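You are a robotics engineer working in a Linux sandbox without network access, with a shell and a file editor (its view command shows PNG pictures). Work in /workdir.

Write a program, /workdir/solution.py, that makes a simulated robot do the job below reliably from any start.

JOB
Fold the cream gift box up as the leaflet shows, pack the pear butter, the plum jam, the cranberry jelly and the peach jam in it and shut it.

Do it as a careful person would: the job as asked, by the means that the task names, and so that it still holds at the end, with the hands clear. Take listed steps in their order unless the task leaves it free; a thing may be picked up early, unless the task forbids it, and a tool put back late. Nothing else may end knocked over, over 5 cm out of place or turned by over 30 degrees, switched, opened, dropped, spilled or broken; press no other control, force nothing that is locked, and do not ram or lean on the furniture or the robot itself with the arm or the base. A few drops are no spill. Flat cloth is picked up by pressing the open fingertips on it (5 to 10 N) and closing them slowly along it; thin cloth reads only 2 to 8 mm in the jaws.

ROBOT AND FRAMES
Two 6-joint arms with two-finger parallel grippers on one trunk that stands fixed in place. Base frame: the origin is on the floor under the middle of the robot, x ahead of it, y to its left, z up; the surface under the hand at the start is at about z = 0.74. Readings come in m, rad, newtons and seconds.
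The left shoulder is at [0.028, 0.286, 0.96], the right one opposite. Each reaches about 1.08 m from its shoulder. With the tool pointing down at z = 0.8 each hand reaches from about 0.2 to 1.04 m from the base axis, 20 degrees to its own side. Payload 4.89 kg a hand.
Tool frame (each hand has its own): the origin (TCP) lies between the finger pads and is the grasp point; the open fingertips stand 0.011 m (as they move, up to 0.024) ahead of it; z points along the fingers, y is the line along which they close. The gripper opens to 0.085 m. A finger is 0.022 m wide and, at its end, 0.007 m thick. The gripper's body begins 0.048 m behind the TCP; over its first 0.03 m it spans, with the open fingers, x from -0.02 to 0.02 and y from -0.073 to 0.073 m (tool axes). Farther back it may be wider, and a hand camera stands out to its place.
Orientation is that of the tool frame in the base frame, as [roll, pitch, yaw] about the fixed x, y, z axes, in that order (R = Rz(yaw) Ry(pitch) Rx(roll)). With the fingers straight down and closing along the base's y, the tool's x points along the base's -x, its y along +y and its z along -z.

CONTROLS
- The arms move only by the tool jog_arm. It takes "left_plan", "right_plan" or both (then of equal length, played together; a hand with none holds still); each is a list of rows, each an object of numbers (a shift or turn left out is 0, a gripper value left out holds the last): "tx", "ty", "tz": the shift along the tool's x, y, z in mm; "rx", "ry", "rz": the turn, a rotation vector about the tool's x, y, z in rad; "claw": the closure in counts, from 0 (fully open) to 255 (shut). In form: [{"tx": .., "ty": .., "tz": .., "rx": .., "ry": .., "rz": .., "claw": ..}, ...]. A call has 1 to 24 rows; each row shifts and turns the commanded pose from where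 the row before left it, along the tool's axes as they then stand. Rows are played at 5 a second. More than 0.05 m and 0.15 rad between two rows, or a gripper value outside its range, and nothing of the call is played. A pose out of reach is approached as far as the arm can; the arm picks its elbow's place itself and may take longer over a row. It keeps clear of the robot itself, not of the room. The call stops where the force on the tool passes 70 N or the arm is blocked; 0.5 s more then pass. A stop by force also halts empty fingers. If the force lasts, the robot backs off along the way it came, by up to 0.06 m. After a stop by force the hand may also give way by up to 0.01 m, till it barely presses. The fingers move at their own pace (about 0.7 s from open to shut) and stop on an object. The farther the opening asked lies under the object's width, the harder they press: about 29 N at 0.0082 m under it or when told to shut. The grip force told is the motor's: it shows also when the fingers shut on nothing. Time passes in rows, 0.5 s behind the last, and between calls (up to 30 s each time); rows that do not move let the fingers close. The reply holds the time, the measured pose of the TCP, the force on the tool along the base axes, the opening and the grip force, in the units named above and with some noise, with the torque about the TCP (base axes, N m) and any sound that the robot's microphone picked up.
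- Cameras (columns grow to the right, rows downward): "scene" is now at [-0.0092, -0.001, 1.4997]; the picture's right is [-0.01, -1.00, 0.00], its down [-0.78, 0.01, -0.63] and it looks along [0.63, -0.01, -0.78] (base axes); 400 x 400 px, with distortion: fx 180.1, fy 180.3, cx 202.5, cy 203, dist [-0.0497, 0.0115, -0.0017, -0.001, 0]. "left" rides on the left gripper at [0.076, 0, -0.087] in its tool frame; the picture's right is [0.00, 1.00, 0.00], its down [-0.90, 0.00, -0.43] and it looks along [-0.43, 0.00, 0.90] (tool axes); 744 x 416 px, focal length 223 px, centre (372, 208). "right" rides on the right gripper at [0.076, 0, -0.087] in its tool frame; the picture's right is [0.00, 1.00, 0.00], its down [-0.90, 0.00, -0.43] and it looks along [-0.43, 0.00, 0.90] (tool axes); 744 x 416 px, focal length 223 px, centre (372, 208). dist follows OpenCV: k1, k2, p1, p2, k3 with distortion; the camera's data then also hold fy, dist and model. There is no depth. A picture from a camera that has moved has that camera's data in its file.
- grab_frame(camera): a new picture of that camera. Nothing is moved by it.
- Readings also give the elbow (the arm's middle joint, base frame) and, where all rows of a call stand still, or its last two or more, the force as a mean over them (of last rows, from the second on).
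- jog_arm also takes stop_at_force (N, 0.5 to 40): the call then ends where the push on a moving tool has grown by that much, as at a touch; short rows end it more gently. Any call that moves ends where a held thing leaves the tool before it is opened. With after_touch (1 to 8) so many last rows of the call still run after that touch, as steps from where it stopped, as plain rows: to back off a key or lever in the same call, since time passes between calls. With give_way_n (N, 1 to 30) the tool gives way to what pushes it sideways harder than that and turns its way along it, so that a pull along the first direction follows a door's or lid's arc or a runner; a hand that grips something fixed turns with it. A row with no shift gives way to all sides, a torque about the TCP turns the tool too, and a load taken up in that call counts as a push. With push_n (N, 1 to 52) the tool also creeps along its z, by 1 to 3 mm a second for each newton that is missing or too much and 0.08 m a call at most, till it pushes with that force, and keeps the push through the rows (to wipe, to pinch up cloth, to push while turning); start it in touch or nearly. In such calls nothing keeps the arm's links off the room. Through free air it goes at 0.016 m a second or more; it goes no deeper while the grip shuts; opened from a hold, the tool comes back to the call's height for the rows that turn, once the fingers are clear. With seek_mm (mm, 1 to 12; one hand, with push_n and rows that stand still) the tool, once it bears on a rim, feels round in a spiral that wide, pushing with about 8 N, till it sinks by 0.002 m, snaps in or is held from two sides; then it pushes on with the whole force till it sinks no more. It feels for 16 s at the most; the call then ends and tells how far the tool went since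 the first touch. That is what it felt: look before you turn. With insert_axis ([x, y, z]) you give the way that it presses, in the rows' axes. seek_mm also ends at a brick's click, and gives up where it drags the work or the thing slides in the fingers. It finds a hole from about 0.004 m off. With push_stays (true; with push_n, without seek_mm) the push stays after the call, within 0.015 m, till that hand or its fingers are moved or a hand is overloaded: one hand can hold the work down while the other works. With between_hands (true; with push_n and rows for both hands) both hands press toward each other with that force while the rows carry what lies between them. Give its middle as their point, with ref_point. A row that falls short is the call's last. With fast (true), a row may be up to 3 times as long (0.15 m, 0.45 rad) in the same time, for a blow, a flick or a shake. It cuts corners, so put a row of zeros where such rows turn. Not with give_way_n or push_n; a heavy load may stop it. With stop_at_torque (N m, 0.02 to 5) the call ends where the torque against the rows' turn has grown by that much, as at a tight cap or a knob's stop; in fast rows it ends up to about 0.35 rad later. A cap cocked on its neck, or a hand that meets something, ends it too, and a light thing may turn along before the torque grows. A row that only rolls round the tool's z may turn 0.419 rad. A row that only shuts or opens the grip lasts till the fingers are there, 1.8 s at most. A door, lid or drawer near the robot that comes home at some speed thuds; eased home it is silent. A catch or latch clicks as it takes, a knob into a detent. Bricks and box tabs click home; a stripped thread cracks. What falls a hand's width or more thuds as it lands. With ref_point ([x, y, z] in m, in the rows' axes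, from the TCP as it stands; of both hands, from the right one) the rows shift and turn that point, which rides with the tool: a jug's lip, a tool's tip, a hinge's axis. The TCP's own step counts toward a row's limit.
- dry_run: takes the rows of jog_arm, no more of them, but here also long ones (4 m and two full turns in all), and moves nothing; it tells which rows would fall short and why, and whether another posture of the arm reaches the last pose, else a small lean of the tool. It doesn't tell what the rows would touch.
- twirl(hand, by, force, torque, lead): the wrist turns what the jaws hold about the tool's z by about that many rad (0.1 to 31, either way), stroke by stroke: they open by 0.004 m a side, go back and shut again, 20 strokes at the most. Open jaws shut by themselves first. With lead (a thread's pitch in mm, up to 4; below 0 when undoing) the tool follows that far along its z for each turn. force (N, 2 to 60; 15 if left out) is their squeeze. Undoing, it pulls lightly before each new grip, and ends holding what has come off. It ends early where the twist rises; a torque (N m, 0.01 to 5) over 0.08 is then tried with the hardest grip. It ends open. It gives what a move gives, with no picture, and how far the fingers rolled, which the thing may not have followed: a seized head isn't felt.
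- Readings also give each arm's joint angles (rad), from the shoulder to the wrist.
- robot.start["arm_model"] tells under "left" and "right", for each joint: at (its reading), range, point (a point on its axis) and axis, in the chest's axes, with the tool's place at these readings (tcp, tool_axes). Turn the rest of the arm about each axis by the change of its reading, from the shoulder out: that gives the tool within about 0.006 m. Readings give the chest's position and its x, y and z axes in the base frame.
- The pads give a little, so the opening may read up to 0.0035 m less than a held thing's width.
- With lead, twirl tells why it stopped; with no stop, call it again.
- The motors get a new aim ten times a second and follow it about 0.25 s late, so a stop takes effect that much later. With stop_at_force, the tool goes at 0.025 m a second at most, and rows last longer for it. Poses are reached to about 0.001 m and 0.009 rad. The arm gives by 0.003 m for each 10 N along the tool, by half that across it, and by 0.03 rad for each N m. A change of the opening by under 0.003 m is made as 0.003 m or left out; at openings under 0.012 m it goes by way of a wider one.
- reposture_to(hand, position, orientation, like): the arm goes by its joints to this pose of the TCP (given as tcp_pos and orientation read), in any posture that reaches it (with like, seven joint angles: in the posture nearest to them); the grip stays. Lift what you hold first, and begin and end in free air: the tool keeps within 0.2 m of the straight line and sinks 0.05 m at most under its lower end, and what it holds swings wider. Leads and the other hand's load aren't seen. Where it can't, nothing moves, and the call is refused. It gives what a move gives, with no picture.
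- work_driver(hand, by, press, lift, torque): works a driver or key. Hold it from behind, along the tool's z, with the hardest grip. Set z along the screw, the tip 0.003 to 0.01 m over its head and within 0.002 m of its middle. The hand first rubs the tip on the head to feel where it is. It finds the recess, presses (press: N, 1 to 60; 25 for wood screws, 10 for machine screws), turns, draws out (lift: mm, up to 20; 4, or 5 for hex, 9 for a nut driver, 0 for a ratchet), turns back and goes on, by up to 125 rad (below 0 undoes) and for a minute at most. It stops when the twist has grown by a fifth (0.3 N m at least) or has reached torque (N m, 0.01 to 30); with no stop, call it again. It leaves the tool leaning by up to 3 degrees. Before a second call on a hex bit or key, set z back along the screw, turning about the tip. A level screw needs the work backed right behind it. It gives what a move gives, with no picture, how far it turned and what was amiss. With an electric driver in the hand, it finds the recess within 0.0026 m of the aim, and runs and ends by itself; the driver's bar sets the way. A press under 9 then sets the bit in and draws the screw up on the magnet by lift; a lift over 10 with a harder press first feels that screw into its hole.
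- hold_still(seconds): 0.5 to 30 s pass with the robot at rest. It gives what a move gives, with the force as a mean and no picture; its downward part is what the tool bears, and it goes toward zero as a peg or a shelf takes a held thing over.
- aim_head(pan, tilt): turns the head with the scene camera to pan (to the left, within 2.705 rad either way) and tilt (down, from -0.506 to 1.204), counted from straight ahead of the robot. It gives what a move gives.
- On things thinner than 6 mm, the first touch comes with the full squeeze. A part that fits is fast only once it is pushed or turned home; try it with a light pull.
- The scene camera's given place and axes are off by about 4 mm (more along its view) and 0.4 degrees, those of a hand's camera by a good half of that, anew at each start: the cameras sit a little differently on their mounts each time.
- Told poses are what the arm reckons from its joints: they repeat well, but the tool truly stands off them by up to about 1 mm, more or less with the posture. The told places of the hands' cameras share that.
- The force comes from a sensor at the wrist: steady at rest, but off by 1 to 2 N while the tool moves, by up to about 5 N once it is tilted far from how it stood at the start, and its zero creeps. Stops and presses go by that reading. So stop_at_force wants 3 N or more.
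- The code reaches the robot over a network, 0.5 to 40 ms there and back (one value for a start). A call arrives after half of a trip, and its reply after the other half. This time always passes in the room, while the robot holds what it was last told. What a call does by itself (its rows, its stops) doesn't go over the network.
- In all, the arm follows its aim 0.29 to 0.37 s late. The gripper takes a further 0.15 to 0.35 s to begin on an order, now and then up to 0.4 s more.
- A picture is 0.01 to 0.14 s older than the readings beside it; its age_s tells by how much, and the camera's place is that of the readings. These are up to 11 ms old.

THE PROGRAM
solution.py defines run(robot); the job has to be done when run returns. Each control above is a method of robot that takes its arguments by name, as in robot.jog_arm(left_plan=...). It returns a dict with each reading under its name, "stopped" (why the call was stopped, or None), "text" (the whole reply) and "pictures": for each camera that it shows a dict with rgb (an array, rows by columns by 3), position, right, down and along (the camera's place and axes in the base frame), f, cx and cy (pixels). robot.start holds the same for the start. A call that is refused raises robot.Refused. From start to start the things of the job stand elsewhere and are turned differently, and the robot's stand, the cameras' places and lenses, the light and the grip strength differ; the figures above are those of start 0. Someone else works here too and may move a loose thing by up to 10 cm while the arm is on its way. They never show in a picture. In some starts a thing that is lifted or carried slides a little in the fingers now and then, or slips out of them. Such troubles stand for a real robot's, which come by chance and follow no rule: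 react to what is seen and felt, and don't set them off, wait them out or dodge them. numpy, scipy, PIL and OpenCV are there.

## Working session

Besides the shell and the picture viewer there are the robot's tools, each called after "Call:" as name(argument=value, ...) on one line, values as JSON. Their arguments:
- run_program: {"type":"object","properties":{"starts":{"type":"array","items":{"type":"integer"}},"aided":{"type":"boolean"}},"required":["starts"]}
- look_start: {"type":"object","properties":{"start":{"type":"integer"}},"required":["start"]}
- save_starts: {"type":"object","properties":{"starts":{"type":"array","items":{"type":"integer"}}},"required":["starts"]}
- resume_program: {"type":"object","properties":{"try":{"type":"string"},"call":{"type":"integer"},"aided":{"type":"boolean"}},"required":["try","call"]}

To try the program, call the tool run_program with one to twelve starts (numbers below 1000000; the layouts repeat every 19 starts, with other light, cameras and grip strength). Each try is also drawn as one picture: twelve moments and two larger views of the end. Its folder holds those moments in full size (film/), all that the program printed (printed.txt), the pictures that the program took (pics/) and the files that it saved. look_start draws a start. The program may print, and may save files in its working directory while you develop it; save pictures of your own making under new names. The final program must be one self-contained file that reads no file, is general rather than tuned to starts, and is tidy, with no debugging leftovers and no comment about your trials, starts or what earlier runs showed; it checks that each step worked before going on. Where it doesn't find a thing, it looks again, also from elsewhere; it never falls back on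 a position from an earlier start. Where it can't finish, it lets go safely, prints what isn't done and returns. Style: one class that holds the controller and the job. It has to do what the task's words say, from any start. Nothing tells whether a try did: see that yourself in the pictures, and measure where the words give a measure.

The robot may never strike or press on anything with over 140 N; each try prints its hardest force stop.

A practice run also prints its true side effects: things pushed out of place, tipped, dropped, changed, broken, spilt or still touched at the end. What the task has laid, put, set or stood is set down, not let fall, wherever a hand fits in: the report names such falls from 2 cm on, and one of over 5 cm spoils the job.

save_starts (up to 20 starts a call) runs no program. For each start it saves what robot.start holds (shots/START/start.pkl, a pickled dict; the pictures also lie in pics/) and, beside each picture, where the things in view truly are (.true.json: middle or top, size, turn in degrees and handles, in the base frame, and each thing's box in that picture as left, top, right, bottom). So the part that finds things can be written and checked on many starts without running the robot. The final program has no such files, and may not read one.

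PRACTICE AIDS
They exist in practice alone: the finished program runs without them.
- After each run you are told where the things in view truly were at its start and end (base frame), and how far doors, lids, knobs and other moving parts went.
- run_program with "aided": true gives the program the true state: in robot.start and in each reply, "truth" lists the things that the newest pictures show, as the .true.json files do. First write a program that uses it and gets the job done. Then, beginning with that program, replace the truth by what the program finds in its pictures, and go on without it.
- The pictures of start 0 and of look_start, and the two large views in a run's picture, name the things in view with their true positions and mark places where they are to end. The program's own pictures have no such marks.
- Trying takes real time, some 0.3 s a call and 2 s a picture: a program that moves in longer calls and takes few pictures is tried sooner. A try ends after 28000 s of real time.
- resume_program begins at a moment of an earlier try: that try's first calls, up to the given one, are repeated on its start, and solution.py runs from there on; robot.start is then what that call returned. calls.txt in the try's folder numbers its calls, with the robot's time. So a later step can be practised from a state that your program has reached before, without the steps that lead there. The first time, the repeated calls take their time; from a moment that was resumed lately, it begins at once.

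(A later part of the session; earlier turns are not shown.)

```bash
cd /workdir && cat src/b_motion.py src/c_vision.py
```

```text
class GiftBoxJob:
    """Moves the hands, keeps what the cameras have shown of the card and the jars, and does the job."""

    def __init__(self, robot):
        self.robot = robot
        self.reading = robot.start
        self.aim = {side: self.measured(side) for side in SIDES}
        self.clicks = 0
        self.carrier = None
        self.mount = {side: np.zeros(6) for side in SIDES}
        self.gain = {side: np.ones(3) for side in SIDES}
        self.card = dict.fromkeys(["x", "y", "yaw", *PANELS], 0.0)
        self.edge = None
        self.jars = {}

    # ------------------------------------------------------------------ moving the hands

    def measured(self, side):
        hand = HAND[side]
        turn = Rotation.from_euler("xyz", self.reading[f"{hand}_orientation"])
        return 1000 * np.array(self.reading[f"{hand}_tcp_pos"]), turn, None

    def gap(self, side):
        return 1000 * self.reading[f"{HAND[side]}_finger_gap"]

    def force(self, side):
        """The force on a hand, along the box's axes."""
        return about("z", -self.card["yaw"]).apply(self.reading[f"{HAND[side]}_force"])

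    def note(self, reply):
        self.reading = reply
        self.clicks += sum(line.count("click") for line in re.findall("heard:.*", reply["text"]))

    def wait(self, seconds):
        self.note(self.robot.hold_still(seconds=seconds))

    def in_base(self, pose, frame=None):
        """A pose of the box's frame, or of another frame on the table, in the base frame."""
        frame = frame or self.card
        turn = about("z", frame["yaw"])
        return turn.apply(pose[0]) + (frame["x"], frame["y"], TABLE_Z), turn * pose[1], pose[2]

    def in_box(self, place):
        """The u and v of a place on the table."""
        return about("z", -self.card["yaw"]).apply((place[0] - self.card["x"], place[1] - self.card["y"], 0))[:2]

    def steps(self, paths, step, turn):
        """Cuts the hands' paths into equally many poses, at most so many mm and degrees apart."""
        tracks = {side: [self.aim[side]] for side in paths}
        for index in range(max(map(len, paths.values()))):
            legs = {}
            for side, path in paths.items():
                start, end = tracks[side][-1], path[min(index, len(path) - 1)]
                legs[side] = start, end[0] - start[0], (start[1].inv() * end[1]).as_rotvec(), end[2]
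            count = 1 + int(max(max(np.linalg.norm(shift) / step, np.degrees(np.linalg.norm(spin)) / turn)
                                for _, shift, spin, _ in legs.values()) - 1e-6)
            for side, (start, shift, spin, gap) in legs.items():
                tracks[side] += [(start[0] + share * shift, start[1] * Rotation.from_rotvec(share * spin), gap)
                                 for share in np.arange(1, count + 1) / count]
        return {side: track[1:] for side, track in tracks.items()}

    @staticmethod
    def row(start, end):
        values = [*start[1].inv().apply(end[0] - start[0]), *(start[1].inv() * end[1]).as_rotvec()]
        row = dict(zip(("tx", "ty", "tz", "rx", "ry", "rz"), map(float, values)))
        return row if end[2] is None else dict(row, claw=claw_counts(end[2]))

    def move(self, paths, step=40.0, turn=7.5, hold=0, touch=None):
        """Takes hands through base-frame poses. Returns False if a touch or a lost jar ended it early."""
        tracks = self.steps(paths, step, turn)
        for track in tracks.values():
            track += [(*track[-1][:2], None)] * hold
        options = {"stop_at_force": touch} if touch else {}
        while any(tracks.values()):
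            plans = {f"{HAND[side]}_plan": list(map(self.row, [self.aim[side], *track], track[:24]))
                     for side, track in tracks.items()}
            self.note(self.robot.jog_arm(**plans, **options))
            stop = self.reading["stopped"] or ("out of reach" if "out of reach" in self.reading["text"] else "")
            for side, track in tracks.items():
                self.aim[side] = self.measured(side) if stop else track[:24][-1]
            if not stop:
                tracks = {side: track[24:] for side, track in tracks.items()}
            elif "left the tool" in stop and self.carrier is None:
                played = int(re.search(r"row (\d+)", stop).group(1))
                rest = {side: track[played - 1:] for side, track in tracks.items()}
                tracks = self.steps(rest, 1.01 * step, 1.01 * turn)
            elif "left the tool" in stop or "as was asked" in stop:
                return False
            else:
                raise RuntimeError(f"a move was stopped: {stop}")
        return True

    def together(self, paths, frame=None, **options):
        return self.move({side: [self.in_base(pose, frame) for pose in path] for side, path in paths.items()},
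                         **options)

    def go(self, side, *poses, **options):
        """Takes one hand through poses of the box's frame."""
        return self.together({side: poses}, **options)

    def grip(self, side, gap, hold=2):
        """Sets the fingers to a gap and returns the gap that they reach."""
        self.move({side: [shifted(self.aim[side], 0, gap)]}, hold=hold)
        return self.gap(side)

    def press(self, side, u, v, turn, force=23):
        """Holds the card down on the table with the fingertips; returns where they are aimed."""
        point = np.array([u, v, 0.5 + standoff(turn, UP)])
        self.go(side, tip(point + 5 * UP, turn), hold=1)
        rest = self.force(side)
        for _ in range(6):
            pose = tip(point, turn)
            self.go(side, pose, step=2, hold=1)
            felt = self.force(side) - rest
            if felt[2] > force - 3 and np.hypot(*felt[:2]) < 3:
                break
            point += felt[0] / 8, felt[1] / 8, -min(3, (force + 1 - felt[2]) / 5)
        if felt[2] < force / 2:
            raise RuntimeError("the fingers found no card to hold down")
        return pose

    def pinch_wall(self, side, v=-18, depth=25, turn=tool()):
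        """Takes hold of a finished side wall from above."""
        pose = tip((93 * side, v, depth), turn)
        self.go(side, backed(pose, 80, 34), pose)
        if not 4 < self.grip(side, SHUT, 5) < 10:
            raise RuntimeError(f"the {HAND[side]} wall is not between the fingers")

    def let_go(self, side, gap=30, distance=80):
        """Opens the fingers to a gap and draws them straight back."""
        self.grip(side, gap, 4)
        self.move({side: [backed(self.aim[side], distance)]})

    # ------------------------------------------------------------------ cameras

    def photograph(self, side):
        return self.prepare(side, self.robot.grab_frame(camera=HAND[side])["pictures"][HAND[side]])

    def prepare(self, side, picture):
        """Adds a colour-balanced image to a picture; NaN marks where the hand's own fingers are."""
        image = picture["rgb"] * self.gain[side].astype(np.float32)
        fingers = (picture["cx"], picture["cy"]) + picture["f"] * np.array(symmetric(HALF_HAND_IN_VIEW))
        cv2.fillPoly(image, [fingers.astype(np.int32)], (np.nan,) * 3)
        return dict(picture, side=side, image=image)

    def camera(self, picture, mount=None):
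        """The camera's place and axes, put right by what is known of its mount."""
        mount = self.mount[picture["side"]] if mount is None else mount
        axes = np.array([picture["right"], picture["down"], picture["along"]], float).T
        eye = 1000 * np.array(picture["position"]) + axes @ mount[:3]
        return eye, axes @ cv2.Rodrigues(np.radians(mount[3:]))[0]

    def project(self, picture, points, mount=None):
        eye, axes = self.camera(picture, mount)
        local = (points - eye) @ axes
        depth = np.maximum(local[..., 2], 1.0)
        x, y = local[..., 0] / depth, local[..., 1] / depth
        if "dist" in picture:
            k1, k2, p1, p2, k3 = picture["dist"]
            r2 = x * x + y * y
            scale = 1 + r2 * (k1 + r2 * (k2 + r2 * k3))
            x, y = (x * scale + 2 * p1 * x * y + p2 * (r2 + 2 * x * x),
                    y * scale + 2 * p2 * x * y + p1 * (r2 + 2 * y * y))
        return np.stack([picture["cx"] - 0.5 + picture["f"] * x,
                         picture["cy"] - 0.5 + picture.get("fy", picture["f"]) * y], axis=-1)

    def seen(self, picture, points):
        """The colours in which a picture shows these points."""
        return sample(picture["image"], self.project(picture, points))

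    # ------------------------------------------------------------------ seeing the card

    def match_blank(self, pictures):
        """Finds the flat blank anywhere on the table by its outline; returns how well it fits."""
        step, half = 6.0, 52
        xs, ys = np.arange(100, 1400, step), np.arange(-800, 800, step)
        layers = []
        for picture in pictures:
            blue = self.seen(picture, plane(xs, ys, 1))[..., 2]
            dark, light = np.nanpercentile(blue, [30, 97])
            layers.append(np.clip((blue - dark) / (light - dark) * 4 - 2, -1, 1))
        light = (np.nansum(layers, axis=0) / np.maximum(np.isfinite(layers).sum(axis=0), 1)).astype(np.float32)
        best = -np.inf
        for yaw in range(-180, 180, 3):
            shape = np.zeros((2 * half + 1,) * 2, np.uint8)
            for corners in CORNERS:
                turned = corners @ about("z", yaw).as_matrix()[:2, :2].T / step + half
                cv2.fillPoly(shape, [np.round(turned[:, ::-1]).astype(np.int32)], 1)
            outside = cv2.dilate(shape, np.ones((7, 7))) - shape
            template = (shape / shape.sum() - outside / outside.sum()).astype(np.float32)
            _, score, _, (column, row) = cv2.minMaxLoc(cv2.matchTemplate(light, template, cv2.TM_CCORR))
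            if score > best:
                best = score
                self.card.update(x=xs[row + half], y=ys[column + half], yaw=float(yaw))
        return best / 2

    def outline(self, picture, state):
        """The rim points at which the card stands out in a picture: numbers, pixels and normals."""
        frames, (eye, _) = panel_frames(state), self.camera(picture)
        points, directions = placed(frames, RIM, RIM_PANEL), placed(frames, RIM_DIRECTION, RIM_PANEL)
        distance = np.linalg.norm(points - eye, axis=1)
        across = 2.5 * unit(np.cross(points - eye, directions))
        behind = [card_distance(frames, eye, unit(points + k * across - eye)) - distance for k in (-1, 1)]
        chosen = np.flatnonzero((np.minimum(*behind) > -9) & (np.maximum(*behind) > 9))
        pixels = self.project(picture, points[chosen])
        along = unit(self.project(picture, points[chosen] + directions[chosen]) - pixels + 1e-9)
        return chosen, pixels, along[:, ::-1] * (1, -1)

    @staticmethod
    def steepness(picture, pixels, normals, reach):
        """How fast the colour changes along each normal, out to so many pixels either way."""
        offsets = np.arange(-reach - 1, reach + 1.1, 0.5)
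        line = pixels[:, None] + offsets[:, None] * normals[:, None]
        along = (normals[:, ::-1] * (1, -1))[:, None]
        colour = sum(sample(picture["image"], line + k * along) for k in (-1.5, 0, 1.5)) / 3
        shade = np.sqrt(colour + 10)
        change = shade[:, 4:] - shade[:, :-4]
        return offsets[2:-2], np.hypot(change.mean(axis=2), 2 * (change[..., 0] - change[..., 1]))

    def support(self, pictures, state, panels=None):
        """The share of the outline, or of these panels' part of it, that the pictures bear out."""
        marks = []
        for picture in pictures:
            chosen, pixels, normals = self.outline(picture, state)
            if panels is not None:
                own = np.isin(RIM_PANEL[chosen], [list(PANELS).index(name) for name in panels])
                pixels, normals = pixels[own], normals[own]
            if len(pixels):
                offsets, steep = self.steepness(picture, pixels, normals, 5)
                steep = steep[np.isfinite(steep).all(axis=1)]
                near = (steep * np.exp(-(offsets / 3) ** 2)).max(axis=1)
                marks.extend(np.minimum(near / (steep.max(axis=1) + 0.3), 0.8) / 0.8)
        return np.sum(marks) / (len(marks) + 3)

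    def edge_points(self, picture, reach):
        """Pairs points of the card's outline with the nearest clear edge in a picture."""
        chosen, pixels, normals = self.outline(picture, self.card)
        if not len(chosen):
            return chosen, pixels, normals
        offsets, steep = self.steepness(picture, pixels, normals, reach)
        steep = cv2.GaussianBlur(steep, (5, 1), 1.0)
        rows = np.arange(len(chosen))
        peak = np.nan_to_num(steep * np.exp(-0.5 * (offsets / reach) ** 2))[:, 1:-1].argmax(axis=1) + 1
        before, top, after = (steep[rows, peak + k] for k in (-1, 0, 1))
        shift = offsets[peak] + np.clip(0.25 * (after - before) / (2 * top - before - after + 1e-6), -0.5, 0.5)
        clear = np.isfinite(steep).all(axis=1) & (top > 0.5)
        return chosen[clear], (pixels + shift[:, None] * normals)[clear], normals[clear]

    def fit_card(self, pictures, creases=(), reaches=(9, 5, 3), calibrate=False):
        """Fits the card's place and these crease angles to pictures; if asked, the mounts too."""
        names = ["x", "y", "yaw", *creases]
        for reach in reaches:
            matches = [(picture, *self.edge_points(picture, reach)) for picture in pictures]
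            start = np.array([self.card[name] for name in names])

            def unpack(values):
                state = dict(self.card, **dict(zip(names, start + values[:len(names)])))
                mounts = dict(zip(SIDES, values[len(names):].reshape(2, 6))) if calibrate else self.mount
                return state, mounts

            def misfit(values):
                state, mounts = unpack(values)
                frames = panel_frames(state)
                errors = [0.1 * values[:len(names)]]
                for picture, chosen, pixels, normals in matches:
                    points = placed(frames, RIM[chosen], RIM_PANEL[chosen])
                    offset = self.project(picture, points, mounts[picture["side"]]) - pixels
                    errors.append((offset * normals).sum(axis=1))
                if calibrate:
                    errors += [np.tile(mounts[side] / MOUNT_SPREAD / 2, 8) for side in SIDES]
                return np.concatenate(errors)

            guess = np.concatenate([np.zeros(len(names))] + [self.mount[side] for side in SIDES if calibrate])
            result = least_squares(misfit, guess, loss="cauchy", f_scale=reach / 4, max_nfev=12)
            self.card, self.mount = unpack(result.x)
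        return self.support(pictures, self.card)

    def scan_crease(self, pictures, crease, low, high):
        """Sets a crease to the angle, within this range, that the pictures bear out best."""
        moved = [crease]
        for name, panel in PANELS.items():
            if panel[0] in moved:
                moved.append(name)
        angles = np.arange(low, high + 1, 2.0)
        scores = [self.support(pictures, dict(self.card, **{crease: angle}), moved) for angle in angles]
        self.card[crease] = angles[np.argmax(scores)]
        return max(scores)

    def balance(self, pictures):
        """Sets one camera's gains so that the flat blank shows in its known colour."""
        inner = placed(panel_frames(self.card), RIM * (0.6, 0.3, 1, 1), 0 * RIM_PANEL)[None]
        colours = np.vstack([self.seen(picture, inner)[0] for picture in pictures])
        if np.isfinite(colours).any():
            self.gain[pictures[0]["side"]] *= CARD_COLOUR / np.nanmedian(colours, axis=0)

    # ------------------------------------------------------------------ seeing the table and the jars

    def woodiness(self, picture, points):
        colour = self.seen(picture, points) + 5
        return np.log(colour[..., 0] / colour[..., 1])

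    def find_edge(self, pictures):
        """The table's near edge: its x straight ahead and its slant; None if it isn't seen."""
        xs, ys = np.arange(400, 750, 1.0), np.arange(-450, 451, 10.0)
        rises = []
        for picture in pictures:
            wood = cv2.GaussianBlur(self.woodiness(picture, plane(xs, ys, 0)), (1, 5), 1.5)
            rises.append(np.clip(np.nan_to_num(np.roll(wood, -2, axis=0) - np.roll(wood, 2, axis=0)), -0.3, 0.3))
        rise, best = np.mean(rises, axis=0), (0.02, None)
        for slant in np.arange(-12, 12.1, 0.25):
            rows = np.arange(10, len(xs) - 10)[:, None] - np.round(ys * np.tan(np.radians(slant))).astype(int)
            scores = rise[np.clip(rows, 5, len(xs) - 6), np.arange(len(ys))].mean(axis=1)
            if scores.max() > best[0]:
                best = scores.max(), (xs[10 + scores.argmax()], slant)
        return best[1]

    def jar_evidence(self, picture, xs, ys):
        """For a grid of places: how much a jar seems to stand there, and its lid's colour."""
        step = xs[1] - xs[0]
        tops = plane(xs, ys, JAR_HEIGHT)
        eye, _ = self.camera(picture)
        smooth = dict(picture, image=cv2.GaussianBlur(picture["image"], (3, 3), 0.7))
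        colour = self.seen(smooth, tops)
        shade = np.log(colour + 12)

        def ring(image, radius, angle):
            du, dv = radius / step * heading(angle)
            shift = np.float32([[1, 0, -dv], [0, 1, -du]])
            return cv2.warpAffine(image, shift, image.shape[1::-1], borderValue=(np.nan,) * 3)

        angles = range(0, 360, 24)
        inside = np.array([ring(shade, JAR_RADIUS - step - 1, angle) for angle in angles])
        outside = np.array([ring(shade, JAR_RADIUS + step + 0.5, angle) for angle in angles])
        lid = (inside.mean(axis=0) + shade) / 2
        uneven = np.abs(inside - lid).mean(axis=(0, 3))
        rim = np.minimum(np.abs(inside - outside).mean(axis=3), 0.3).mean(axis=0)
        toward = np.degrees(np.arctan2(eye[1] - tops[..., 1], eye[0] - tops[..., 0]))
        darker = []
        for turn in (-55, -28, 0, 28, 55):
            out = np.dstack([*heading(toward + turn), 0 * toward])
            flank = np.log(self.seen(smooth, tops + (JAR_RADIUS + 2) * out - (0, 0, 4)) + 12)
            darker.append(np.clip((lid - flank).mean(axis=2), -0.1, 0.4))
        score = rim + 0.7 * np.mean(darker, axis=0) - 1.2 * uneven
        return score, np.exp(lid) - 12

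    @staticmethod
    def lid_likeness(colour):
        """How much a colour is like that of each jar's lid: brown, purple, red and orange."""
        red, green, blue = np.moveaxis(np.maximum(np.nan_to_num(colour), 1), -1, 0)
        yellowish = green - blue > 0.22 * (red - blue)
        warm = (red > 1.08 * green) & (red > blue) & yellowish
        return np.array([warm * np.clip((130 - red + blue) / 40, 0, 1),
                         (blue > 1.12 * green) & (blue > 0.85 * red),
                         (red > 1.25 * green) & (red > 1.25 * blue) & ~yellowish,
                         warm * np.clip((red - blue - 50) / 50, 0, 1)])

    def jar_maps(self, pictures, xs, ys):
        """For each jar and each place of a grid, how surely the pictures show it standing there."""
        total, count = 0, 0
        for picture in pictures:
            score, colour = self.jar_evidence(picture, xs, ys)
            total += np.nan_to_num(score) * self.lid_likeness(colour)
            count += np.isfinite(score)
        return dict(zip(JARS, total / np.maximum(count, min(2, len(pictures)))))

    def find_jars(self, pictures):
        """Finds the jars anywhere on the table, the brown one last; returns whether all were seen."""
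        xs, ys = np.arange(self.edge[0] - 5, 1080, 3.0), np.arange(-660, 660, 3.0)
        places = plane(xs, ys, 0)[..., :2]
        free, sure = np.ones(places.shape[:2]), True
        for name, scores in reversed(self.jar_maps(pictures, xs, ys).items()):
            sure &= (scores * free).max() > 0.1
            self.jars[name] = places.reshape(-1, 2)[(scores * free).argmax()]
            free *= np.linalg.norm(places - self.jars[name], axis=2) > 35
        return sure

    def centre_jar(self, picture, name):
        """Finds a jar exactly in a close picture, near where it was; returns whether it is there."""
        for reach, step in ((150, 2.5), (30, 1.0)):
            xs, ys = (np.arange(middle - reach, middle + reach, step) for middle in self.jars[name])
            scores = self.jar_maps([picture], xs, ys)[name]
            for other in self.jars.keys() - {name}:
                scores *= np.linalg.norm(plane(xs, ys, 0)[..., :2] - self.jars[other], axis=2) > 33
            if scores.max() < 0.12:
                return False
            row, column = np.unravel_index(scores.argmax(), scores.shape)
            self.jars[name] = np.array([xs[row], ys[column]])
        return True
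```

```bash
cd /workdir && cat src/d_job.py
```

```text
    # ------------------------------------------------------------------ looking round

    def survey(self, views):
        """Pictures of the table from these views, each with both hands."""
        pictures = []
        for u, v, w, lean, spin in views:
            self.together({side: [(np.array([u * side, v, w]), tool(0, lean, -spin * side), OPEN)] for side in SIDES},
                          SQUARE, hold=1)
            pictures += [self.photograph(side) for side in SIDES]
        return pictures

    def find_things(self):
        """Finds the flat blank, the table's edge and the jars, and with them how the cameras sit."""
        pictures = []
        for views in (SURVEY_VIEWS[:2], SURVEY_VIEWS[2:]):
            pictures += self.survey(views)
            if self.match_blank(pictures) < 0.55:
                continue
            for side in SIDES:
                self.balance([picture for picture in pictures if picture["side"] == side])
            pictures = [self.prepare(picture["side"], picture) for picture in pictures]
            self.fit_card(pictures)
            sure = self.fit_card(pictures, reaches=(4, 3, 3), calibrate=True)
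            self.edge = self.find_edge(pictures)
            if sure > 0.8 and self.edge is not None and self.find_jars(pictures):
                return
        raise RuntimeError("the blank, the table's edge or a jar was not found")

    def look(self, **expected):
        """Looks at the box from both sides and measures its place and its creases.

        The creases named are searched for within the given ranges first.
        """
        self.together({side: [ready_pose(side), look_pose(side)] for side in SIDES}, hold=1)
        pictures = [self.photograph(side) for side in SIDES]
        self.read_card(pictures, {name.replace("_", " "): span for name, span in expected.items()})
        self.together({side: [ready_pose(side, SHUT)] for side in SIDES})
        return pictures

    def read_card(self, pictures, expected, creases=CREASES):
        for name, (low, high) in expected.items():
            self.card[name] = (low + high) / 2
        for name, (low, high) in expected.items():
            self.scan_crease(pictures, name, low, high)
        return self.fit_card(pictures, creases)

    # ------------------------------------------------------------------ handling the jars

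    def room_for_hand(self, name, pose):
        """How far a hand in this pose stays from the other jars and from the standing card."""
        rim = placed(panel_frames(self.card), RIM, RIM_PANEL)
        lids = [(*(place + JAR_RADIUS * heading(angle)), TABLE_Z + height) for other, place in self.jars.items()
                if other != name for angle in range(0, 360, 30) for height in (18, JAR_HEIGHT)]
        obstacles = np.vstack([rim[rim[:, 2] > TABLE_Z + 10], *lids, (0, 0, 0)])
        balls = pose[0] + pose[1].apply(HAND_BALLS[:, :3])
        return (np.linalg.norm(balls[:, None] - obstacles, axis=2) - HAND_BALLS[:, 3:]).min()

    def jar_pose(self, name, side, place):
        """The base-frame pose in which a hand holds a jar at this place, turned to where there is room."""
        poses = [(np.array([*place, TABLE_Z + GRIP_HEIGHT]), about("z", -90 + yaw * side) * JAR_GRIP, None)
                 for yaw in (0, 25, -25, 50, -50, 75, 95)]
        return max(poses, key=lambda pose: min(self.room_for_hand(name, pose), 10))

    def take_jar(self, name):
        """Grips a jar from above after a close look; returns the hand, or None if that failed."""
        side = LEFT if self.jars[name][1] > 0 else RIGHT
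        pose = self.jar_pose(name, side, self.jars[name])
        self.move({side: [backed(pose, 150, OPEN)]})
        for _ in range(3):
            self.move({side: [backed(pose, 48)]}, hold=1)
            if not self.centre_jar(self.photograph(side), name):
                break
            moved = np.linalg.norm(self.jars[name] - pose[0][:2])
            pose = self.jar_pose(name, side, self.jars[name])
            if moved > 12:
                self.move({side: [backed(self.aim[side], 60), backed(pose, 108)]})
                continue
            self.move({side: [backed(pose, 35, 62)]}, hold=2)
            if self.move({side: [pose]}, step=5, touch=7) and abs(self.grip(side, SHUT) - 2 * JAR_RADIUS) < 3:
                self.carrier = side
                return side
            self.grip(side, 62)
        self.move({side: [backed(self.aim[side], 110)]})
        return None

    def carry_height(self, name, start, end):
        """The TCP's z for carrying a jar along a line: low, unless another jar is near it."""
        line = np.linspace(start, end, 40)
        near = any(np.linalg.norm(line - place, axis=1).min() < 70
                   for other, place in self.jars.items() if other != name)
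        return TABLE_Z + GRIP_HEIGHT + (48 if near else 14)

    def carry(self, name, side, end):
        """Carries the held jar over the table to above a pose; returns False if it was lost."""
        place, turn, _ = self.aim[side]
        height = self.carry_height(name, place[:2], end[0][:2])
        path = [(np.array([*place[:2], height]), turn, None), (np.array([*end[0][:2], height]), end[1], None)]
        return self.move({side: path}, step=25) and self.gap(side) > 30

    def set_down(self, side, pose):
        """Lowers the held jar till it stands, and lets go of it."""
        if self.move({side: [shifted(pose, 9 * UP)]}, step=12, hold=1):
            self.move({side: [shifted(pose, -2 * UP)]}, step=1.5, touch=4)
        held = self.gap(side) > 30
        self.carrier = None
        self.grip(side, 47)
        self.move({side: [shifted(self.aim[side], 45 * UP)]})
        return held

    def states_toward(self, goal):
        """The card on its way to another place, turning as it goes."""
        return [dict(self.card, **{key: self.card[key] + share * (goal[key] - self.card[key]) for key in goal})
                for share in np.linspace(0, 1, 12)]

    def places_in_the_way(self, places):
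        """Which of these places the blank sweeps on its way to the edge, or the hands while folding."""
        taken = np.zeros(len(places), bool)
        goal = self.folding_place()
        for state in self.states_toward(goal):
            rim = placed(panel_frames(state), RIM[::2], RIM_PANEL[::2])[:, :2]
            taken |= np.linalg.norm(places[:, None] - rim, axis=2).min(axis=1) < 55
        u, v, _ = about("z", -goal["yaw"]).apply(np.c_[places - (goal["x"], goal["y"]), np.zeros(len(places))]).T
        return taken | (np.abs(u) < np.interp(v, [0, 40, 80], [360, 305, 275]))

    def park_jar(self, name):
        """Stands a jar on the nearest free place beside the work."""
        places = np.array([(self.edge[0] + x, y) for x in range(70, 341, 15) for y in range(-520, 521, 15)])
        free = ~np.any([self.places_in_the_way(places + (0, shift)) for shift in (-15, 15)], axis=0)
        for other, place in self.jars.items():
            free &= (np.linalg.norm(places - place, axis=1) > 85) | (other == name)
        side = self.take_jar(name)
        if side is None:
            return
        place = min(places[free], key=lambda place: np.linalg.norm(place - self.jars[name]))
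        pose = self.jar_pose(name, side, place)
        if self.carry(name, side, pose) and self.set_down(side, pose):
            self.jars[name] = place
        self.carrier = None
        self.move({side: [backed(self.aim[side], 110)]})

    def clear_jars(self):
        """Moves the jars that stand on the blank or near it out of the way."""
        for _ in range(4):
            self.find_things()
            crowding = [name for name in JARS if self.places_in_the_way(self.jars[name][None])[0]]
            if not crowding:
                return
            for name in crowding:
                self.park_jar(name)
        raise RuntimeError("a jar still stands in the way")

    # ------------------------------------------------------------------ folding the box

    def folding_place(self):
        """Where the blank lies with its front wall and a third of its floor over the table's edge."""
        return {"x": self.edge[0] + 11, "y": 0.0, "yaw": -90 + self.edge[1]}

    def drag(self, goal):
        """Slides the flat blank to another place, with one hand pressing on each side panel."""
        turns = {side: about("z", 15 * side + (goal["yaw"] - self.card["yaw"]) / 2) * tool(0, -25) for side in SIDES}
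        self.together({side: [tip((140 * side, 25, w), turns[side], SHUT) for w in (110, 25)] for side in SIDES})
        poses = {side: self.press(side, 140 * side, 25, turns[side], 15) for side in SIDES}
        self.move({side: [self.in_base(poses[side], state) for state in self.states_toward(goal)] for side in SIDES},
                  step=4, hold=1)
        self.card.update(goal)
        self.together({side: [shifted(poses[side], 40 * UP), look_pose(side)] for side in SIDES}, hold=1)

    def drag_to_edge(self):
        """Brings the blank to the table's edge, where fingers can get under its panels."""
        goal = self.folding_place()
        self.drag(dict(goal, x=goal["x"] + 80))
        for _ in range(5):
            pictures = [self.photograph(side) for side in SIDES]
            self.match_blank(pictures)
            if self.read_card(pictures, {}, ()) < 0.7:
                self.clear_jars()
            if all(abs(self.card[key] - goal[key]) < limit for key, limit in (("x", 4), ("y", 12), ("yaw", 1.5))):
                return
            self.drag(goal)
        raise RuntimeError("the blank did not come to lie at the table's edge")

    def fold_back_wall(self):
        lifter, holder = tool(58), tool(-30)
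        self.together({side: [ready_pose(side, SHUT)] for side in SIDES})
        # Pressing the overhanging front wall down tips the lid up, so that a finger gets under it.
        self.together({LEFT: [tip((0, -85, 60), tool(-15)), tip((0, -85, 12), tool(-15))],
                       RIGHT: [tip((130, 243, 80), lifter), tip((115, 243, 22), lifter)]})
        self.go(LEFT, tip((0, -85, -10), tool(-15)), step=4, hold=1)
        self.go(RIGHT, tip((115, 238, 16), lifter), tip((66, 238, 16), lifter))
        self.go(LEFT, tip((0, -85, 40), tool(-15)), step=10)
        self.go(LEFT, tip((-55, -5, 40), holder))
        self.press(LEFT, -55, -5, holder)
        self.go(RIGHT, *map(lid_lift_pose, [*range(15, 91, 5), *range(80, 24, -10)]))
        # Card springs back, so the wall is folded well past upright, with the holding hand out of its way.
        self.go(LEFT, tip((-75, 0, 50), holder), tip((-185, 25, 50), holder))
        self.press(LEFT, -185, 30, holder)
        self.go(RIGHT, *map(back_wall_pose, range(30, 136, 5)))
        self.go(RIGHT, *map(back_wall_pose, (140, 145, 150, 155)), step=3)
        self.wait(30)
        self.go(RIGHT, *map(back_wall_pose, range(150, 69, -5)), tip((220, 130, 200), tool(30)))
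        self.go(LEFT, tip((-185, 10, 90), holder))
        self.look(back=(60, 120))

    def fold_front_wall(self):
        holder, lifter = tool(-56), tool(20, -30)
        self.go(LEFT, tip((-150, 10, 70), holder), tip((-90, 20, 25), holder))
        self.press(LEFT, -70, 20, holder)
        self.go(RIGHT, tip((35, -150, 60), lifter), tip((35, -150, -25), lifter), front_wall_pose(-8))
        self.go(RIGHT, *map(front_wall_pose, range(0, 131, 10)), step=6)
        self.go(RIGHT, *map(front_wall_pose, (137, 145, 150, 155)), step=4)
        self.wait(30)
        self.go(RIGHT, *map(front_wall_pose, range(140, 59, -20)), tip((60, -120, 90), lifter))
        self.go(LEFT, tip((-90, 20, 25), holder), tip((-150, 10, 80), holder))
        self.card.update({name: -13.0 for name in PANELS if "ear" in name})
        self.look(front=(60, 120))

    def hold_box(self, side):
        """Holds the box while the other hand works on the other side."""
        if side == RIGHT:
            self.pinch_wall(RIGHT)
        else:
            holder = tool(-35, -15)
            self.go(LEFT, tip((-70, 0, 110), holder, SHUT), tip((-45, 10, 60), holder), tip((-45, 10, 20), holder))
            self.press(LEFT, -45, 10, holder)

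    def release_box(self, side):
        if side == RIGHT:
            self.let_go(RIGHT)
        else:
            holder = tool(-35, -15)
            self.go(LEFT, tip((-45, 10, 60), holder), tip((-70, 0, 110), holder))

    def fold_ear(self, side, end, top=154):
        start = ear_pose(side, end, -40)
        self.go(side, shifted(start, (70 * side, 0, 100), SHUT), shifted(start, (45 * side, 0, 38)), start)
        self.go(side, *[ear_pose(side, end, angle) for angle in (*range(-30, top, 12), top)], hold=15)
        self.go(side, *[ear_pose(side, end, angle) for angle in (*range(top - 15, 70, -20), 70)],
                shifted(ear_pose(side, end, 70), (60 * side, 0, 70)))

    def fold_ears(self, side):
        self.hold_box(-side)
        for end in (1, -1):
            self.fold_ear(side, end)
        self.release_box(-side)
        self.look(**{f"{HAND[side]} {end} ear": (50, 120) for end in ("back", "front")})

    def crease_wall_top(self, side):
        """Folds the inner wall up once while the outer is held flat, so that it will bend there later."""
        holder = tool(-12 * side, 0, 90 * side)
        self.go(-side, tip((-100 * side, -30, 150), holder, SHUT), tip((124 * side, -25, 110), holder),
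                tip((124 * side, -8, 20), holder))
        self.press(-side, 124 * side, -8, holder)
        start = side_lift_pose(side, 160.5, 45, -8)
        self.go(side, shifted(start, (50 * side, -8, 100), SHUT), shifted(start, (50 * side, -8, 0)), start)
        self.go(side, *[side_lift_pose(side, 160.5, 45, angle) for angle in range(0, 111, 10)], hold=15)
        self.go(side, *[side_lift_pose(side, 160.5, 45, angle) for angle in range(100, -1, -20)])
        self.go(-side, tip((124 * side, -8, 30), holder), tip((124 * side, -25, 110), holder),
                tip((-70 * side, -20, 130), tool(0, -10)))

    def square_walls(self, side):
        """Pushes the back and front walls upright again, which folding their ears has forced outward."""
        turn = about("z", 20 * side) * tool(58 * side)
        back = [behind_panel((78 * side, 56, 1), (0, 1, 0), 45, angle, turn) for angle in (55, 70, 92, 65)]
        self.go(side, tip((230 * side, -18, 130), tool(45 * side), SHUT), tip((230 * side, 110, 120), turn),
                tip((170 * side, 115, 80), turn), back[0])
        self.go(side, *back[1:3], step=4, hold=10)
        self.go(side, back[3], tip((170 * side, 100, 80), turn), tip((230 * side, 100, 120), turn))
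        front = front_wall_pose(60, side)
        self.go(side, tip((200 * side, -60, 120), front[1]), tip((60 * side, -110, 90), front[1]), front)
        self.go(side, front_wall_pose(75, side), front_wall_pose(93, side), step=4, hold=10)
        self.go(side, front, tip((60 * side, -110, 90), front[1]), tip((200 * side, -80, 110), front[1]))

    def fold_side(self, side):
        """Raises a side wall and rolls its inner half over the ears till the tabs are in their slots."""
        self.crease_wall_top(side)
        self.hold_box(-side)
        self.go(side, *[side_lift_pose(side, 95.5, 48, angle) for angle in range(-10, 91, 10)], hold=15)
        start = roll_pose(side, *ROLL[0])
        self.go(side, *[side_lift_pose(side, 95.5, 48, angle) for angle in (70, 50, 35)],
                shifted(start, (35 * side, 0, -10)))
        if side == RIGHT:
            self.square_walls(side)
        self.go(side, shifted(start, (25 * side, 0, 0), start[2]), hold=2)
        self.clicks = 0
        self.go(side, *[roll_pose(side, *stage) for stage in ROLL], step=5, turn=2.3)
        self.grip(side, SHUT, 5)
        self.let_go(side, distance=95)
        if not self.clicks:
            self.go(side, tip((91 * side, 0, 100), tool(), SHUT), tip((91 * side, 0, 70), tool()), hold=3)
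            self.go(side, tip((91 * side, 0, 60), tool()), step=2, hold=2)
            self.go(side, tip((91 * side, 0, 110), tool()))
        self.release_box(-side)
        self.card.update({f"{HAND[side]} {name}": 90.0 for name in ("outer wall", "wall top", "inner wall")})
        self.look()
        if not self.clicks:
            raise RuntimeError(f"the tabs of the {HAND[side]} wall did not click into their slots")

    def slide_onto_table(self):
        self.pinch_wall(RIGHT)
        shift = max(700, self.edge[0] + 130) - self.card["x"]
        self.move({RIGHT: [shifted(self.aim[RIGHT], (shift, 0, 1))]}, step=10)
        self.card["x"] += shift
        self.let_go(RIGHT)
        self.look()

    # ------------------------------------------------------------------ packing and shutting

    def put_jar_in(self, name):
        """Takes a jar from the table to its place in the box; returns whether it got there."""
        side = self.take_jar(name)
        if side is None:
            return False
        u, v = self.in_box(self.jars[name])
        wide = side * max(240, abs(u))
        place = np.array([*JARS[name], GRIP_HEIGHT + 2.5]), JAR_GRIP, None
        done = ((abs(u) >= 230 or self.carry(name, side, (self.in_base(shifted(place, (wide, v, 0) - place[0]))[0],
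                                                         self.aim[side][1], None)))
                and self.carry(name, side, self.in_base((np.array([wide, -50, 0]), JAR_GRIP, None)))
                and self.go(side, (np.array([wide, -50, 90]), JAR_GRIP, None),
                            (np.array([175 * side, -50, 117]), JAR_GRIP, None),
                            shifted(place, (0, -20, 75)), shifted(place, (0, 0, 45)), step=25)
                and self.set_down(side, self.in_base(place)))
        self.carrier = None
        if done:
            self.jars[name] = self.in_base(place)[0][:2]
            self.go(side, shifted(place, (0, -20, 95)))
        else:
            self.move({side: [shifted(self.aim[side], 80 * UP)]})
        self.go(side, ready_pose(side))
        return done

    def pack(self):
        for name in JARS:
            for _ in range(4):
                if self.put_jar_in(name):
                    break
                self.together({side: [ready_pose(side)] for side in SIDES})
                self.find_jars(self.survey(SURVEY_VIEWS[:2]))
                self.look()
            else:
                raise RuntimeError(f"the {name} could not be packed")
        self.find_jars(self.look())

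    def crease_tuck(self):
        self.pinch_wall(RIGHT, -5, 32, tool(0, -25))
        start = tuck_grip_pose(0, 0)
        self.go(LEFT, tip((-200, -50, 290), tool(), 67), backed(start, 70), start, hold=1)
        if self.grip(LEFT, SHUT) < 1:
            raise RuntimeError("the tuck flap is not between the fingers")
        self.go(LEFT, *[tuck_grip_pose(-35 * angle / 110, angle) for angle in range(10, 111, 10)], hold=10)
        self.go(LEFT, *[tuck_grip_pose(np.interp(angle, [60, 110], [6, -35]), angle) for angle in range(100, 59, -10)],
                hold=1)
        self.let_go(LEFT, distance=60)
        self.go(LEFT, tip((-200, -70, 250), tool(0, -30)))
        self.let_go(RIGHT)
        self.look(tuck=(30, 90))

    def fold_wings(self):
        """Turns both wings in and tips the lid till the side walls keep them so."""
        self.together({side: [tip((220 * side, -40, 220), tool(20 * side), 51),
                              backed(wing_grip_pose(side, 0, 0), 80), wing_grip_pose(side, 0, 0)] for side in SIDES},
                      hold=1)
        self.together({side: [wing_grip_pose(side, 0, 0, SHUT)] for side in SIDES}, hold=2)
        if min(map(self.gap, SIDES)) < 1:
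            raise RuntimeError("a wing is not between the fingers")
        self.together({side: [wing_grip_pose(side, 0, angle) for angle in (15, 30, 45, 60, 75, 85, 94)]
                       for side in SIDES}, turn=5.7, hold=3)
        self.together({side: [wing_grip_pose(side, lid, np.interp(lid, [15, 35], [94, 91])) for lid in range(5, 41, 5)]
                       for side in SIDES}, turn=3.4, hold=3)

    def shut_lid(self):
        self.let_go(LEFT, 18, 50)
        self.go(LEFT, tip((-180, -60, 200), tool(-10, -30)))
        lid = lid_push_pose(40)
        self.go(LEFT, tip((-170, 30, 200), tool(), 78), shifted(lid, (0, 15, 80)), shifted(lid, (0, 10, 20)),
                shifted(lid, (0, 2, 2)))
        self.let_go(RIGHT, 18, 50)
        self.go(RIGHT, tip((130, -110, 140), tool(0, -55)), tuck_push_pose(-110, 150))
        self.go(LEFT, *map(lid_push_pose, (45, 50, 53)), step=5)
        self.go(RIGHT, *[tuck_push_pose(*at) for at in ((-75, 140), (-66, 122), (-58, 108), (-49, 97), (-42, 93))],
                step=5, hold=1)
        self.together({LEFT: [lid_push_pose(angle) for angle in (56, 60, 65)],
                       RIGHT: [tuck_push_pose(*at) for at in ((-40, 91), (-40.5, 88), (-44, 86))]}, step=2, hold=1)
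        self.go(RIGHT, tuck_push_pose(-62, 88), tuck_push_pose(-130, 120), step=10)
        if not self.go(LEFT, *map(lid_push_pose, (72, 80, 86)), step=2, touch=14):
            raise RuntimeError("the tuck flap did not go in behind the front wall")
        self.go(LEFT, shifted(lid_push_pose(86), 15 * UP), shifted(lid_push_pose(86, 92), 20 * UP),
                lid_push_pose(86, 92), step=10)
        self.go(LEFT, lid_push_pose(92, 92), step=1.5, touch=8)
        self.wait(10)
        self.go(LEFT, shifted(lid_push_pose(90, 92), 70 * UP), step=10)
        self.card.update({"tuck": 90.0, "left wing": 90.0, "right wing": 90.0})
        self.look(lid=(30, 94))

    def run(self):
        stages = [
            ("clear the jars off the work place", self.clear_jars),
            ("lay the blank at the table's edge", self.drag_to_edge),
            ("fold the back wall", self.fold_back_wall),
            ("fold the front wall", self.fold_front_wall),
            ("fold the right ears", lambda: self.fold_ears(RIGHT)),
            ("lock the right wall", lambda: self.fold_side(RIGHT)),
            ("fold the left ears", lambda: self.fold_ears(LEFT)),
            ("lock the left wall", lambda: self.fold_side(LEFT)),
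            ("slide the box back from the edge", self.slide_onto_table),
            ("pack the jars", self.pack),
            ("fold the tuck flap", self.crease_tuck),
            ("fold the wings", self.fold_wings),
            ("shut the lid", self.shut_lid),
        ]
        for index, (_, stage) in enumerate(stages):
            try:
                stage()
            except (RuntimeError, self.robot.Refused) as trouble:
                print(f"Stopped: {trouble}. Not done: {'; '.join(name for name, _ in stages[index:])}.")
                return
        print("The box is folded, packed and shut.")


def run(robot):
    GiftBoxJob(robot).run()
```

```bash
cd /workdir && cat src/z_dev.py exp/r1.py ed.py tests/common.py
```

```text
# ======================================================================= DEV ONLY
import pickle, time, warnings, os
np.set_printoptions(precision=1, suppress=True, linewidth=220)
NAMES = {'front wall': 'front', 'back wall': 'back', 'tuck flap': 'tuck', 'left lid wing': 'left wing', 'right lid wing': 'right wing'}
def abbr(n): return {'front': 'F', 'back': 'B', 'lid': 'L', 'tuck': 'T'}.get(n) or ''.join(w[0] for w in n.split())
class Spy:
    def __init__(s, robot):
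        s.r = robot; s.start = robot.start; s.Refused = robot.Refused; s.T = {}; s.n = OPT.get('n', 0); s.t = 0; s.eat(robot.start); s.n -= 1
    def eat(s, r):
        s.n += 1; s.t = r.get('t', s.t)
        t = r.get('truth', [])
        for x in (t['things'] if isinstance(t, dict) else t):
            n = x['name'].replace('cream gift box ', ''); s.T[NAMES.get(n, n)] = x
        for l in r.get('text', '').split('\n'):
            if l.startswith(('heard',)) or 'reach' in l: print(f'  [{s.n}]', l[:150])
        if r.get('stopped') and 'as was asked' not in r['stopped']: print(f'  [{s.n}] STOP', r['stopped'][:80])
        return r
    def __getattr__(s, k):
        f = getattr(s.r, k); return lambda **kw: s.eat(f(**kw))
class Dev(GiftBoxJob):
    last = {}
    def true(s):
        T = s.robot.T; b = T.get('cream gift box')
        if not b: return None
        st = dict(s.card, x=b['centre'][0] * 1000, y=b['centre'][1] * 1000, yaw=b['yaw'])
        st.update({n: T[n]['now'] for n in PANELS if n in T and 'now' in T[n]}); return st
    def log(s, tag):
        t = s.true(); o = f'[{s.robot.n}] {s.robot.t:.0f}s {tag}'
        if t:
            ch = {n: round(t[n]) for n in PANELS if n != 'floor'}
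            o += ' | ' + ' '.join(f'{abbr(n)}={v}' for n, v in ch.items() if abs(v - s.last.get(n, 0)) > 1.5); s.last = {n: v if abs(v - s.last.get(n, 0)) > 1.5 else s.last.get(n, 0) for n, v in ch.items()}
            o += f" | box {s.in_box((t['x'], t['y']))} {t['yaw'] - s.card['yaw']:.1f}"
            if s.robot.T['cream gift box'].get('tilt'): o += f" tilt {s.robot.T['cream gift box']['tilt']}"
        print(o)
    def move(s, paths, **kw):
        r = super().move(paths, **kw)
        if OPT.get('verbose'):
            s.log(' '.join(f"{HAND[k][0]}{np.r_[s.in_box(tip(s.measured(k)[0], s.measured(k)[1], None, -24)[0]), tip(s.measured(k)[0], s.measured(k)[1], None, -24)[0][2] - TABLE_Z]} F{s.force(k)} g{s.gap(k):.1f}" for k in paths))
        return r
    def dump(s, tag, **kw):
        for p in kw.get('pictures', []): assert 'rgb' in p
        kw['pictures'] = [{k: v for k, v in p.items() if k != 'image'} for p in kw.get('pictures', [])]
        pickle.dump(dict(kw, true=s.true(), T=s.robot.T, mount=s.mount, gain=s.gain, edge=s.edge, jars=dict(s.jars)), open(f'{s.robot.n:03d}_{tag}.pkl', 'wb'))
    def read_card(s, pictures, expected, *a, **k):
        before = dict(s.card); t0 = time.time(); r = super().read_card(pictures, expected, *a, **k); t = s.true()
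        s.dump('look', pictures=pictures, before=before, expected=expected, after=dict(s.card))
        if t: s.log(f'LOOK {r:.2f} {time.time() - t0:.0f}s err ' + ' '.join(f'{abbr(n)}{s.card[n] - t[n]:+.0f}' for n in PANELS if abs(s.card[n] - t[n]) > 3))
        else: s.log(f'LOOK {r:.2f} ' + ' '.join(f'{abbr(n)}={s.card[n]:.0f}' for n in PANELS if abs(s.card[n] - before[n]) > 3))
        if t and OPT.get('cheat'):
            if np.hypot(*s.in_box((t['x'], t['y']))) < 2.5 and abs(t['yaw'] - s.card['yaw']) < 1: t.update({k: s.card[k] for k in ('x', 'y', 'yaw')})
            s.card = t
        return r
    def jerr(s, n):
        t = s.robot.T.get(n); return f"{n[:4]} {s.jars[n].round()}" + (f" e{s.jars[n] - np.array(t['centre'][:2]) * 1000}" + (f" TILT{t['tilt']}" if t.get('tilt') else '') if t else '')
    def find_jars(s, pictures, *a):
        r = super().find_jars(pictures, *a); s.dump('jars', pictures=pictures, after=dict(s.card))
        s.log(f'jars {r} edge {s.edge[0]:.0f},{s.edge[1]} ' + ' '.join(s.jerr(n) for n in s.jars)); return r
    def centre_jar(s, picture, name):
        before = dict(s.jars); r = super().centre_jar(picture, name); s.dump('close', pictures=[picture], name=name, before=before, after=dict(s.card))
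        print(f'  [{s.robot.n}] close', r, s.jerr(name)); return r
    def match_blank(s, pictures):
        r = super().match_blank(pictures); print(f"  [{s.robot.n}] match {r:.2f} {s.card['x']:.0f} {s.card['y']:.0f} {s.card['yaw']:.0f}"); return r
for _n in [n for n in vars(GiftBoxJob) if n.startswith(('fold_', 'crease_', 'shut_', 'drag_', 'square_', 'slide_', 'put_', 'park_'))]:
    def _wrap(n):
        def f(s, *a, **k):
            try: return getattr(GiftBoxJob, n)(s, *a, **k)
            finally: s.log(f'<{n} {a if a else ""}')
        return f
    setattr(Dev, _n, _wrap(_n))
def run(robot):
    job = Dev(Spy(robot))
    if 'main' in OPT: OPT['main'](job)
    else: job.run()

def setup(j, **creases):
    t = j.true(); j.card.update(t); j.edge = (568, 0) if t['x'] > 555 else (520, 0)
def main(j):
    setup(j); j.card.update(x=580.5, y=8.4, yaw=-88.1); side = LEFT
    j.photograph(RIGHT); j.photograph(LEFT); j.move({side:[j.aim[side]]},hold=1)
    for stage in [(90,150,52),(90,165,53),(90,173,51),(90,180,52)]:
        j.go(side, roll_pose(side, *stage), step=5, turn=2.3,hold=1); j.photograph(RIGHT); j.log(f'  {stage}')
    j.grip(side, SHUT, 5); j.photograph(RIGHT); j.log('shut')
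import re
def sub(f,a,b):
    s=open('/workdir/src/'+f+'.py').read(); assert s.count(a)==1,(f,s.count(a),a[:60]); open('/workdir/src/'+f+'.py','w').write(s.replace(a,b))
def method(f,name,new):
    """replace a method or function (with its decorator) by new text"""
    s=open('/workdir/src/'+f+'.py').read()
    m=re.search(r'^( *)(@staticmethod\n *)?def '+name+r'\(',s,re.M); ind=m.group(1)
    body=s.index('\n',s.index(':\n',m.end())+0)
    e=re.search(r'\n\n+(?= {0,%d}\S)'%len(ind),s[body:]); end=body+e.start()+1 if e else len(s)
    if not new: end=body+e.end() if e else end
    open('/workdir/src/'+f+'.py','w').write(s[:m.start()]+(new.strip('\n')+'\n' if new else '')+s[end:])
import sys,os,glob,json,time,warnings,pickle; sys.path.insert(0,'/workdir'); os.chdir('/workdir')
from geo import load,truth,pic
from PIL import Image
src=''.join(open(f'src/{n}.py').read() for n in ('a_head','a_poses','b_motion','c_vision','d_job'))
exec(compile(src,'job','exec'))
np.set_printoptions(precision=1,suppress=True,linewidth=200)
class FakeRobot:
    start=load(9)
def job(): return GiftBoxJob(FakeRobot())
def restore(f):
    d=pickle.load(open(f,'rb')); j=job(); j.mount=d['mount']; j.gain=d['gain']; j.edge=d['edge']; j.jars=dict(d['jars']); j.card=dict(d['after'])
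    return j,d,[j.prepare(p['side'],p) for p in d['pictures']]
def draw(j,p,scale=1,state=None):
    im=np.nan_to_num(p['image'],nan=0).clip(0,255).astype(np.uint8); im[np.isnan(p['image'][...,0])]=(0,0,90)
    im=cv2.resize(im,None,fx=scale,fy=scale,interpolation=cv2.INTER_CUBIC)
    _,px,_=j.outline(p,state or j.card)
    for q in px:
        if np.abs(q).max()<3000: cv2.circle(im,tuple(np.round((q+.5)*scale-.5).astype(int)),0 if scale<3 else 1,(0,0,255),-1)
    return im
```

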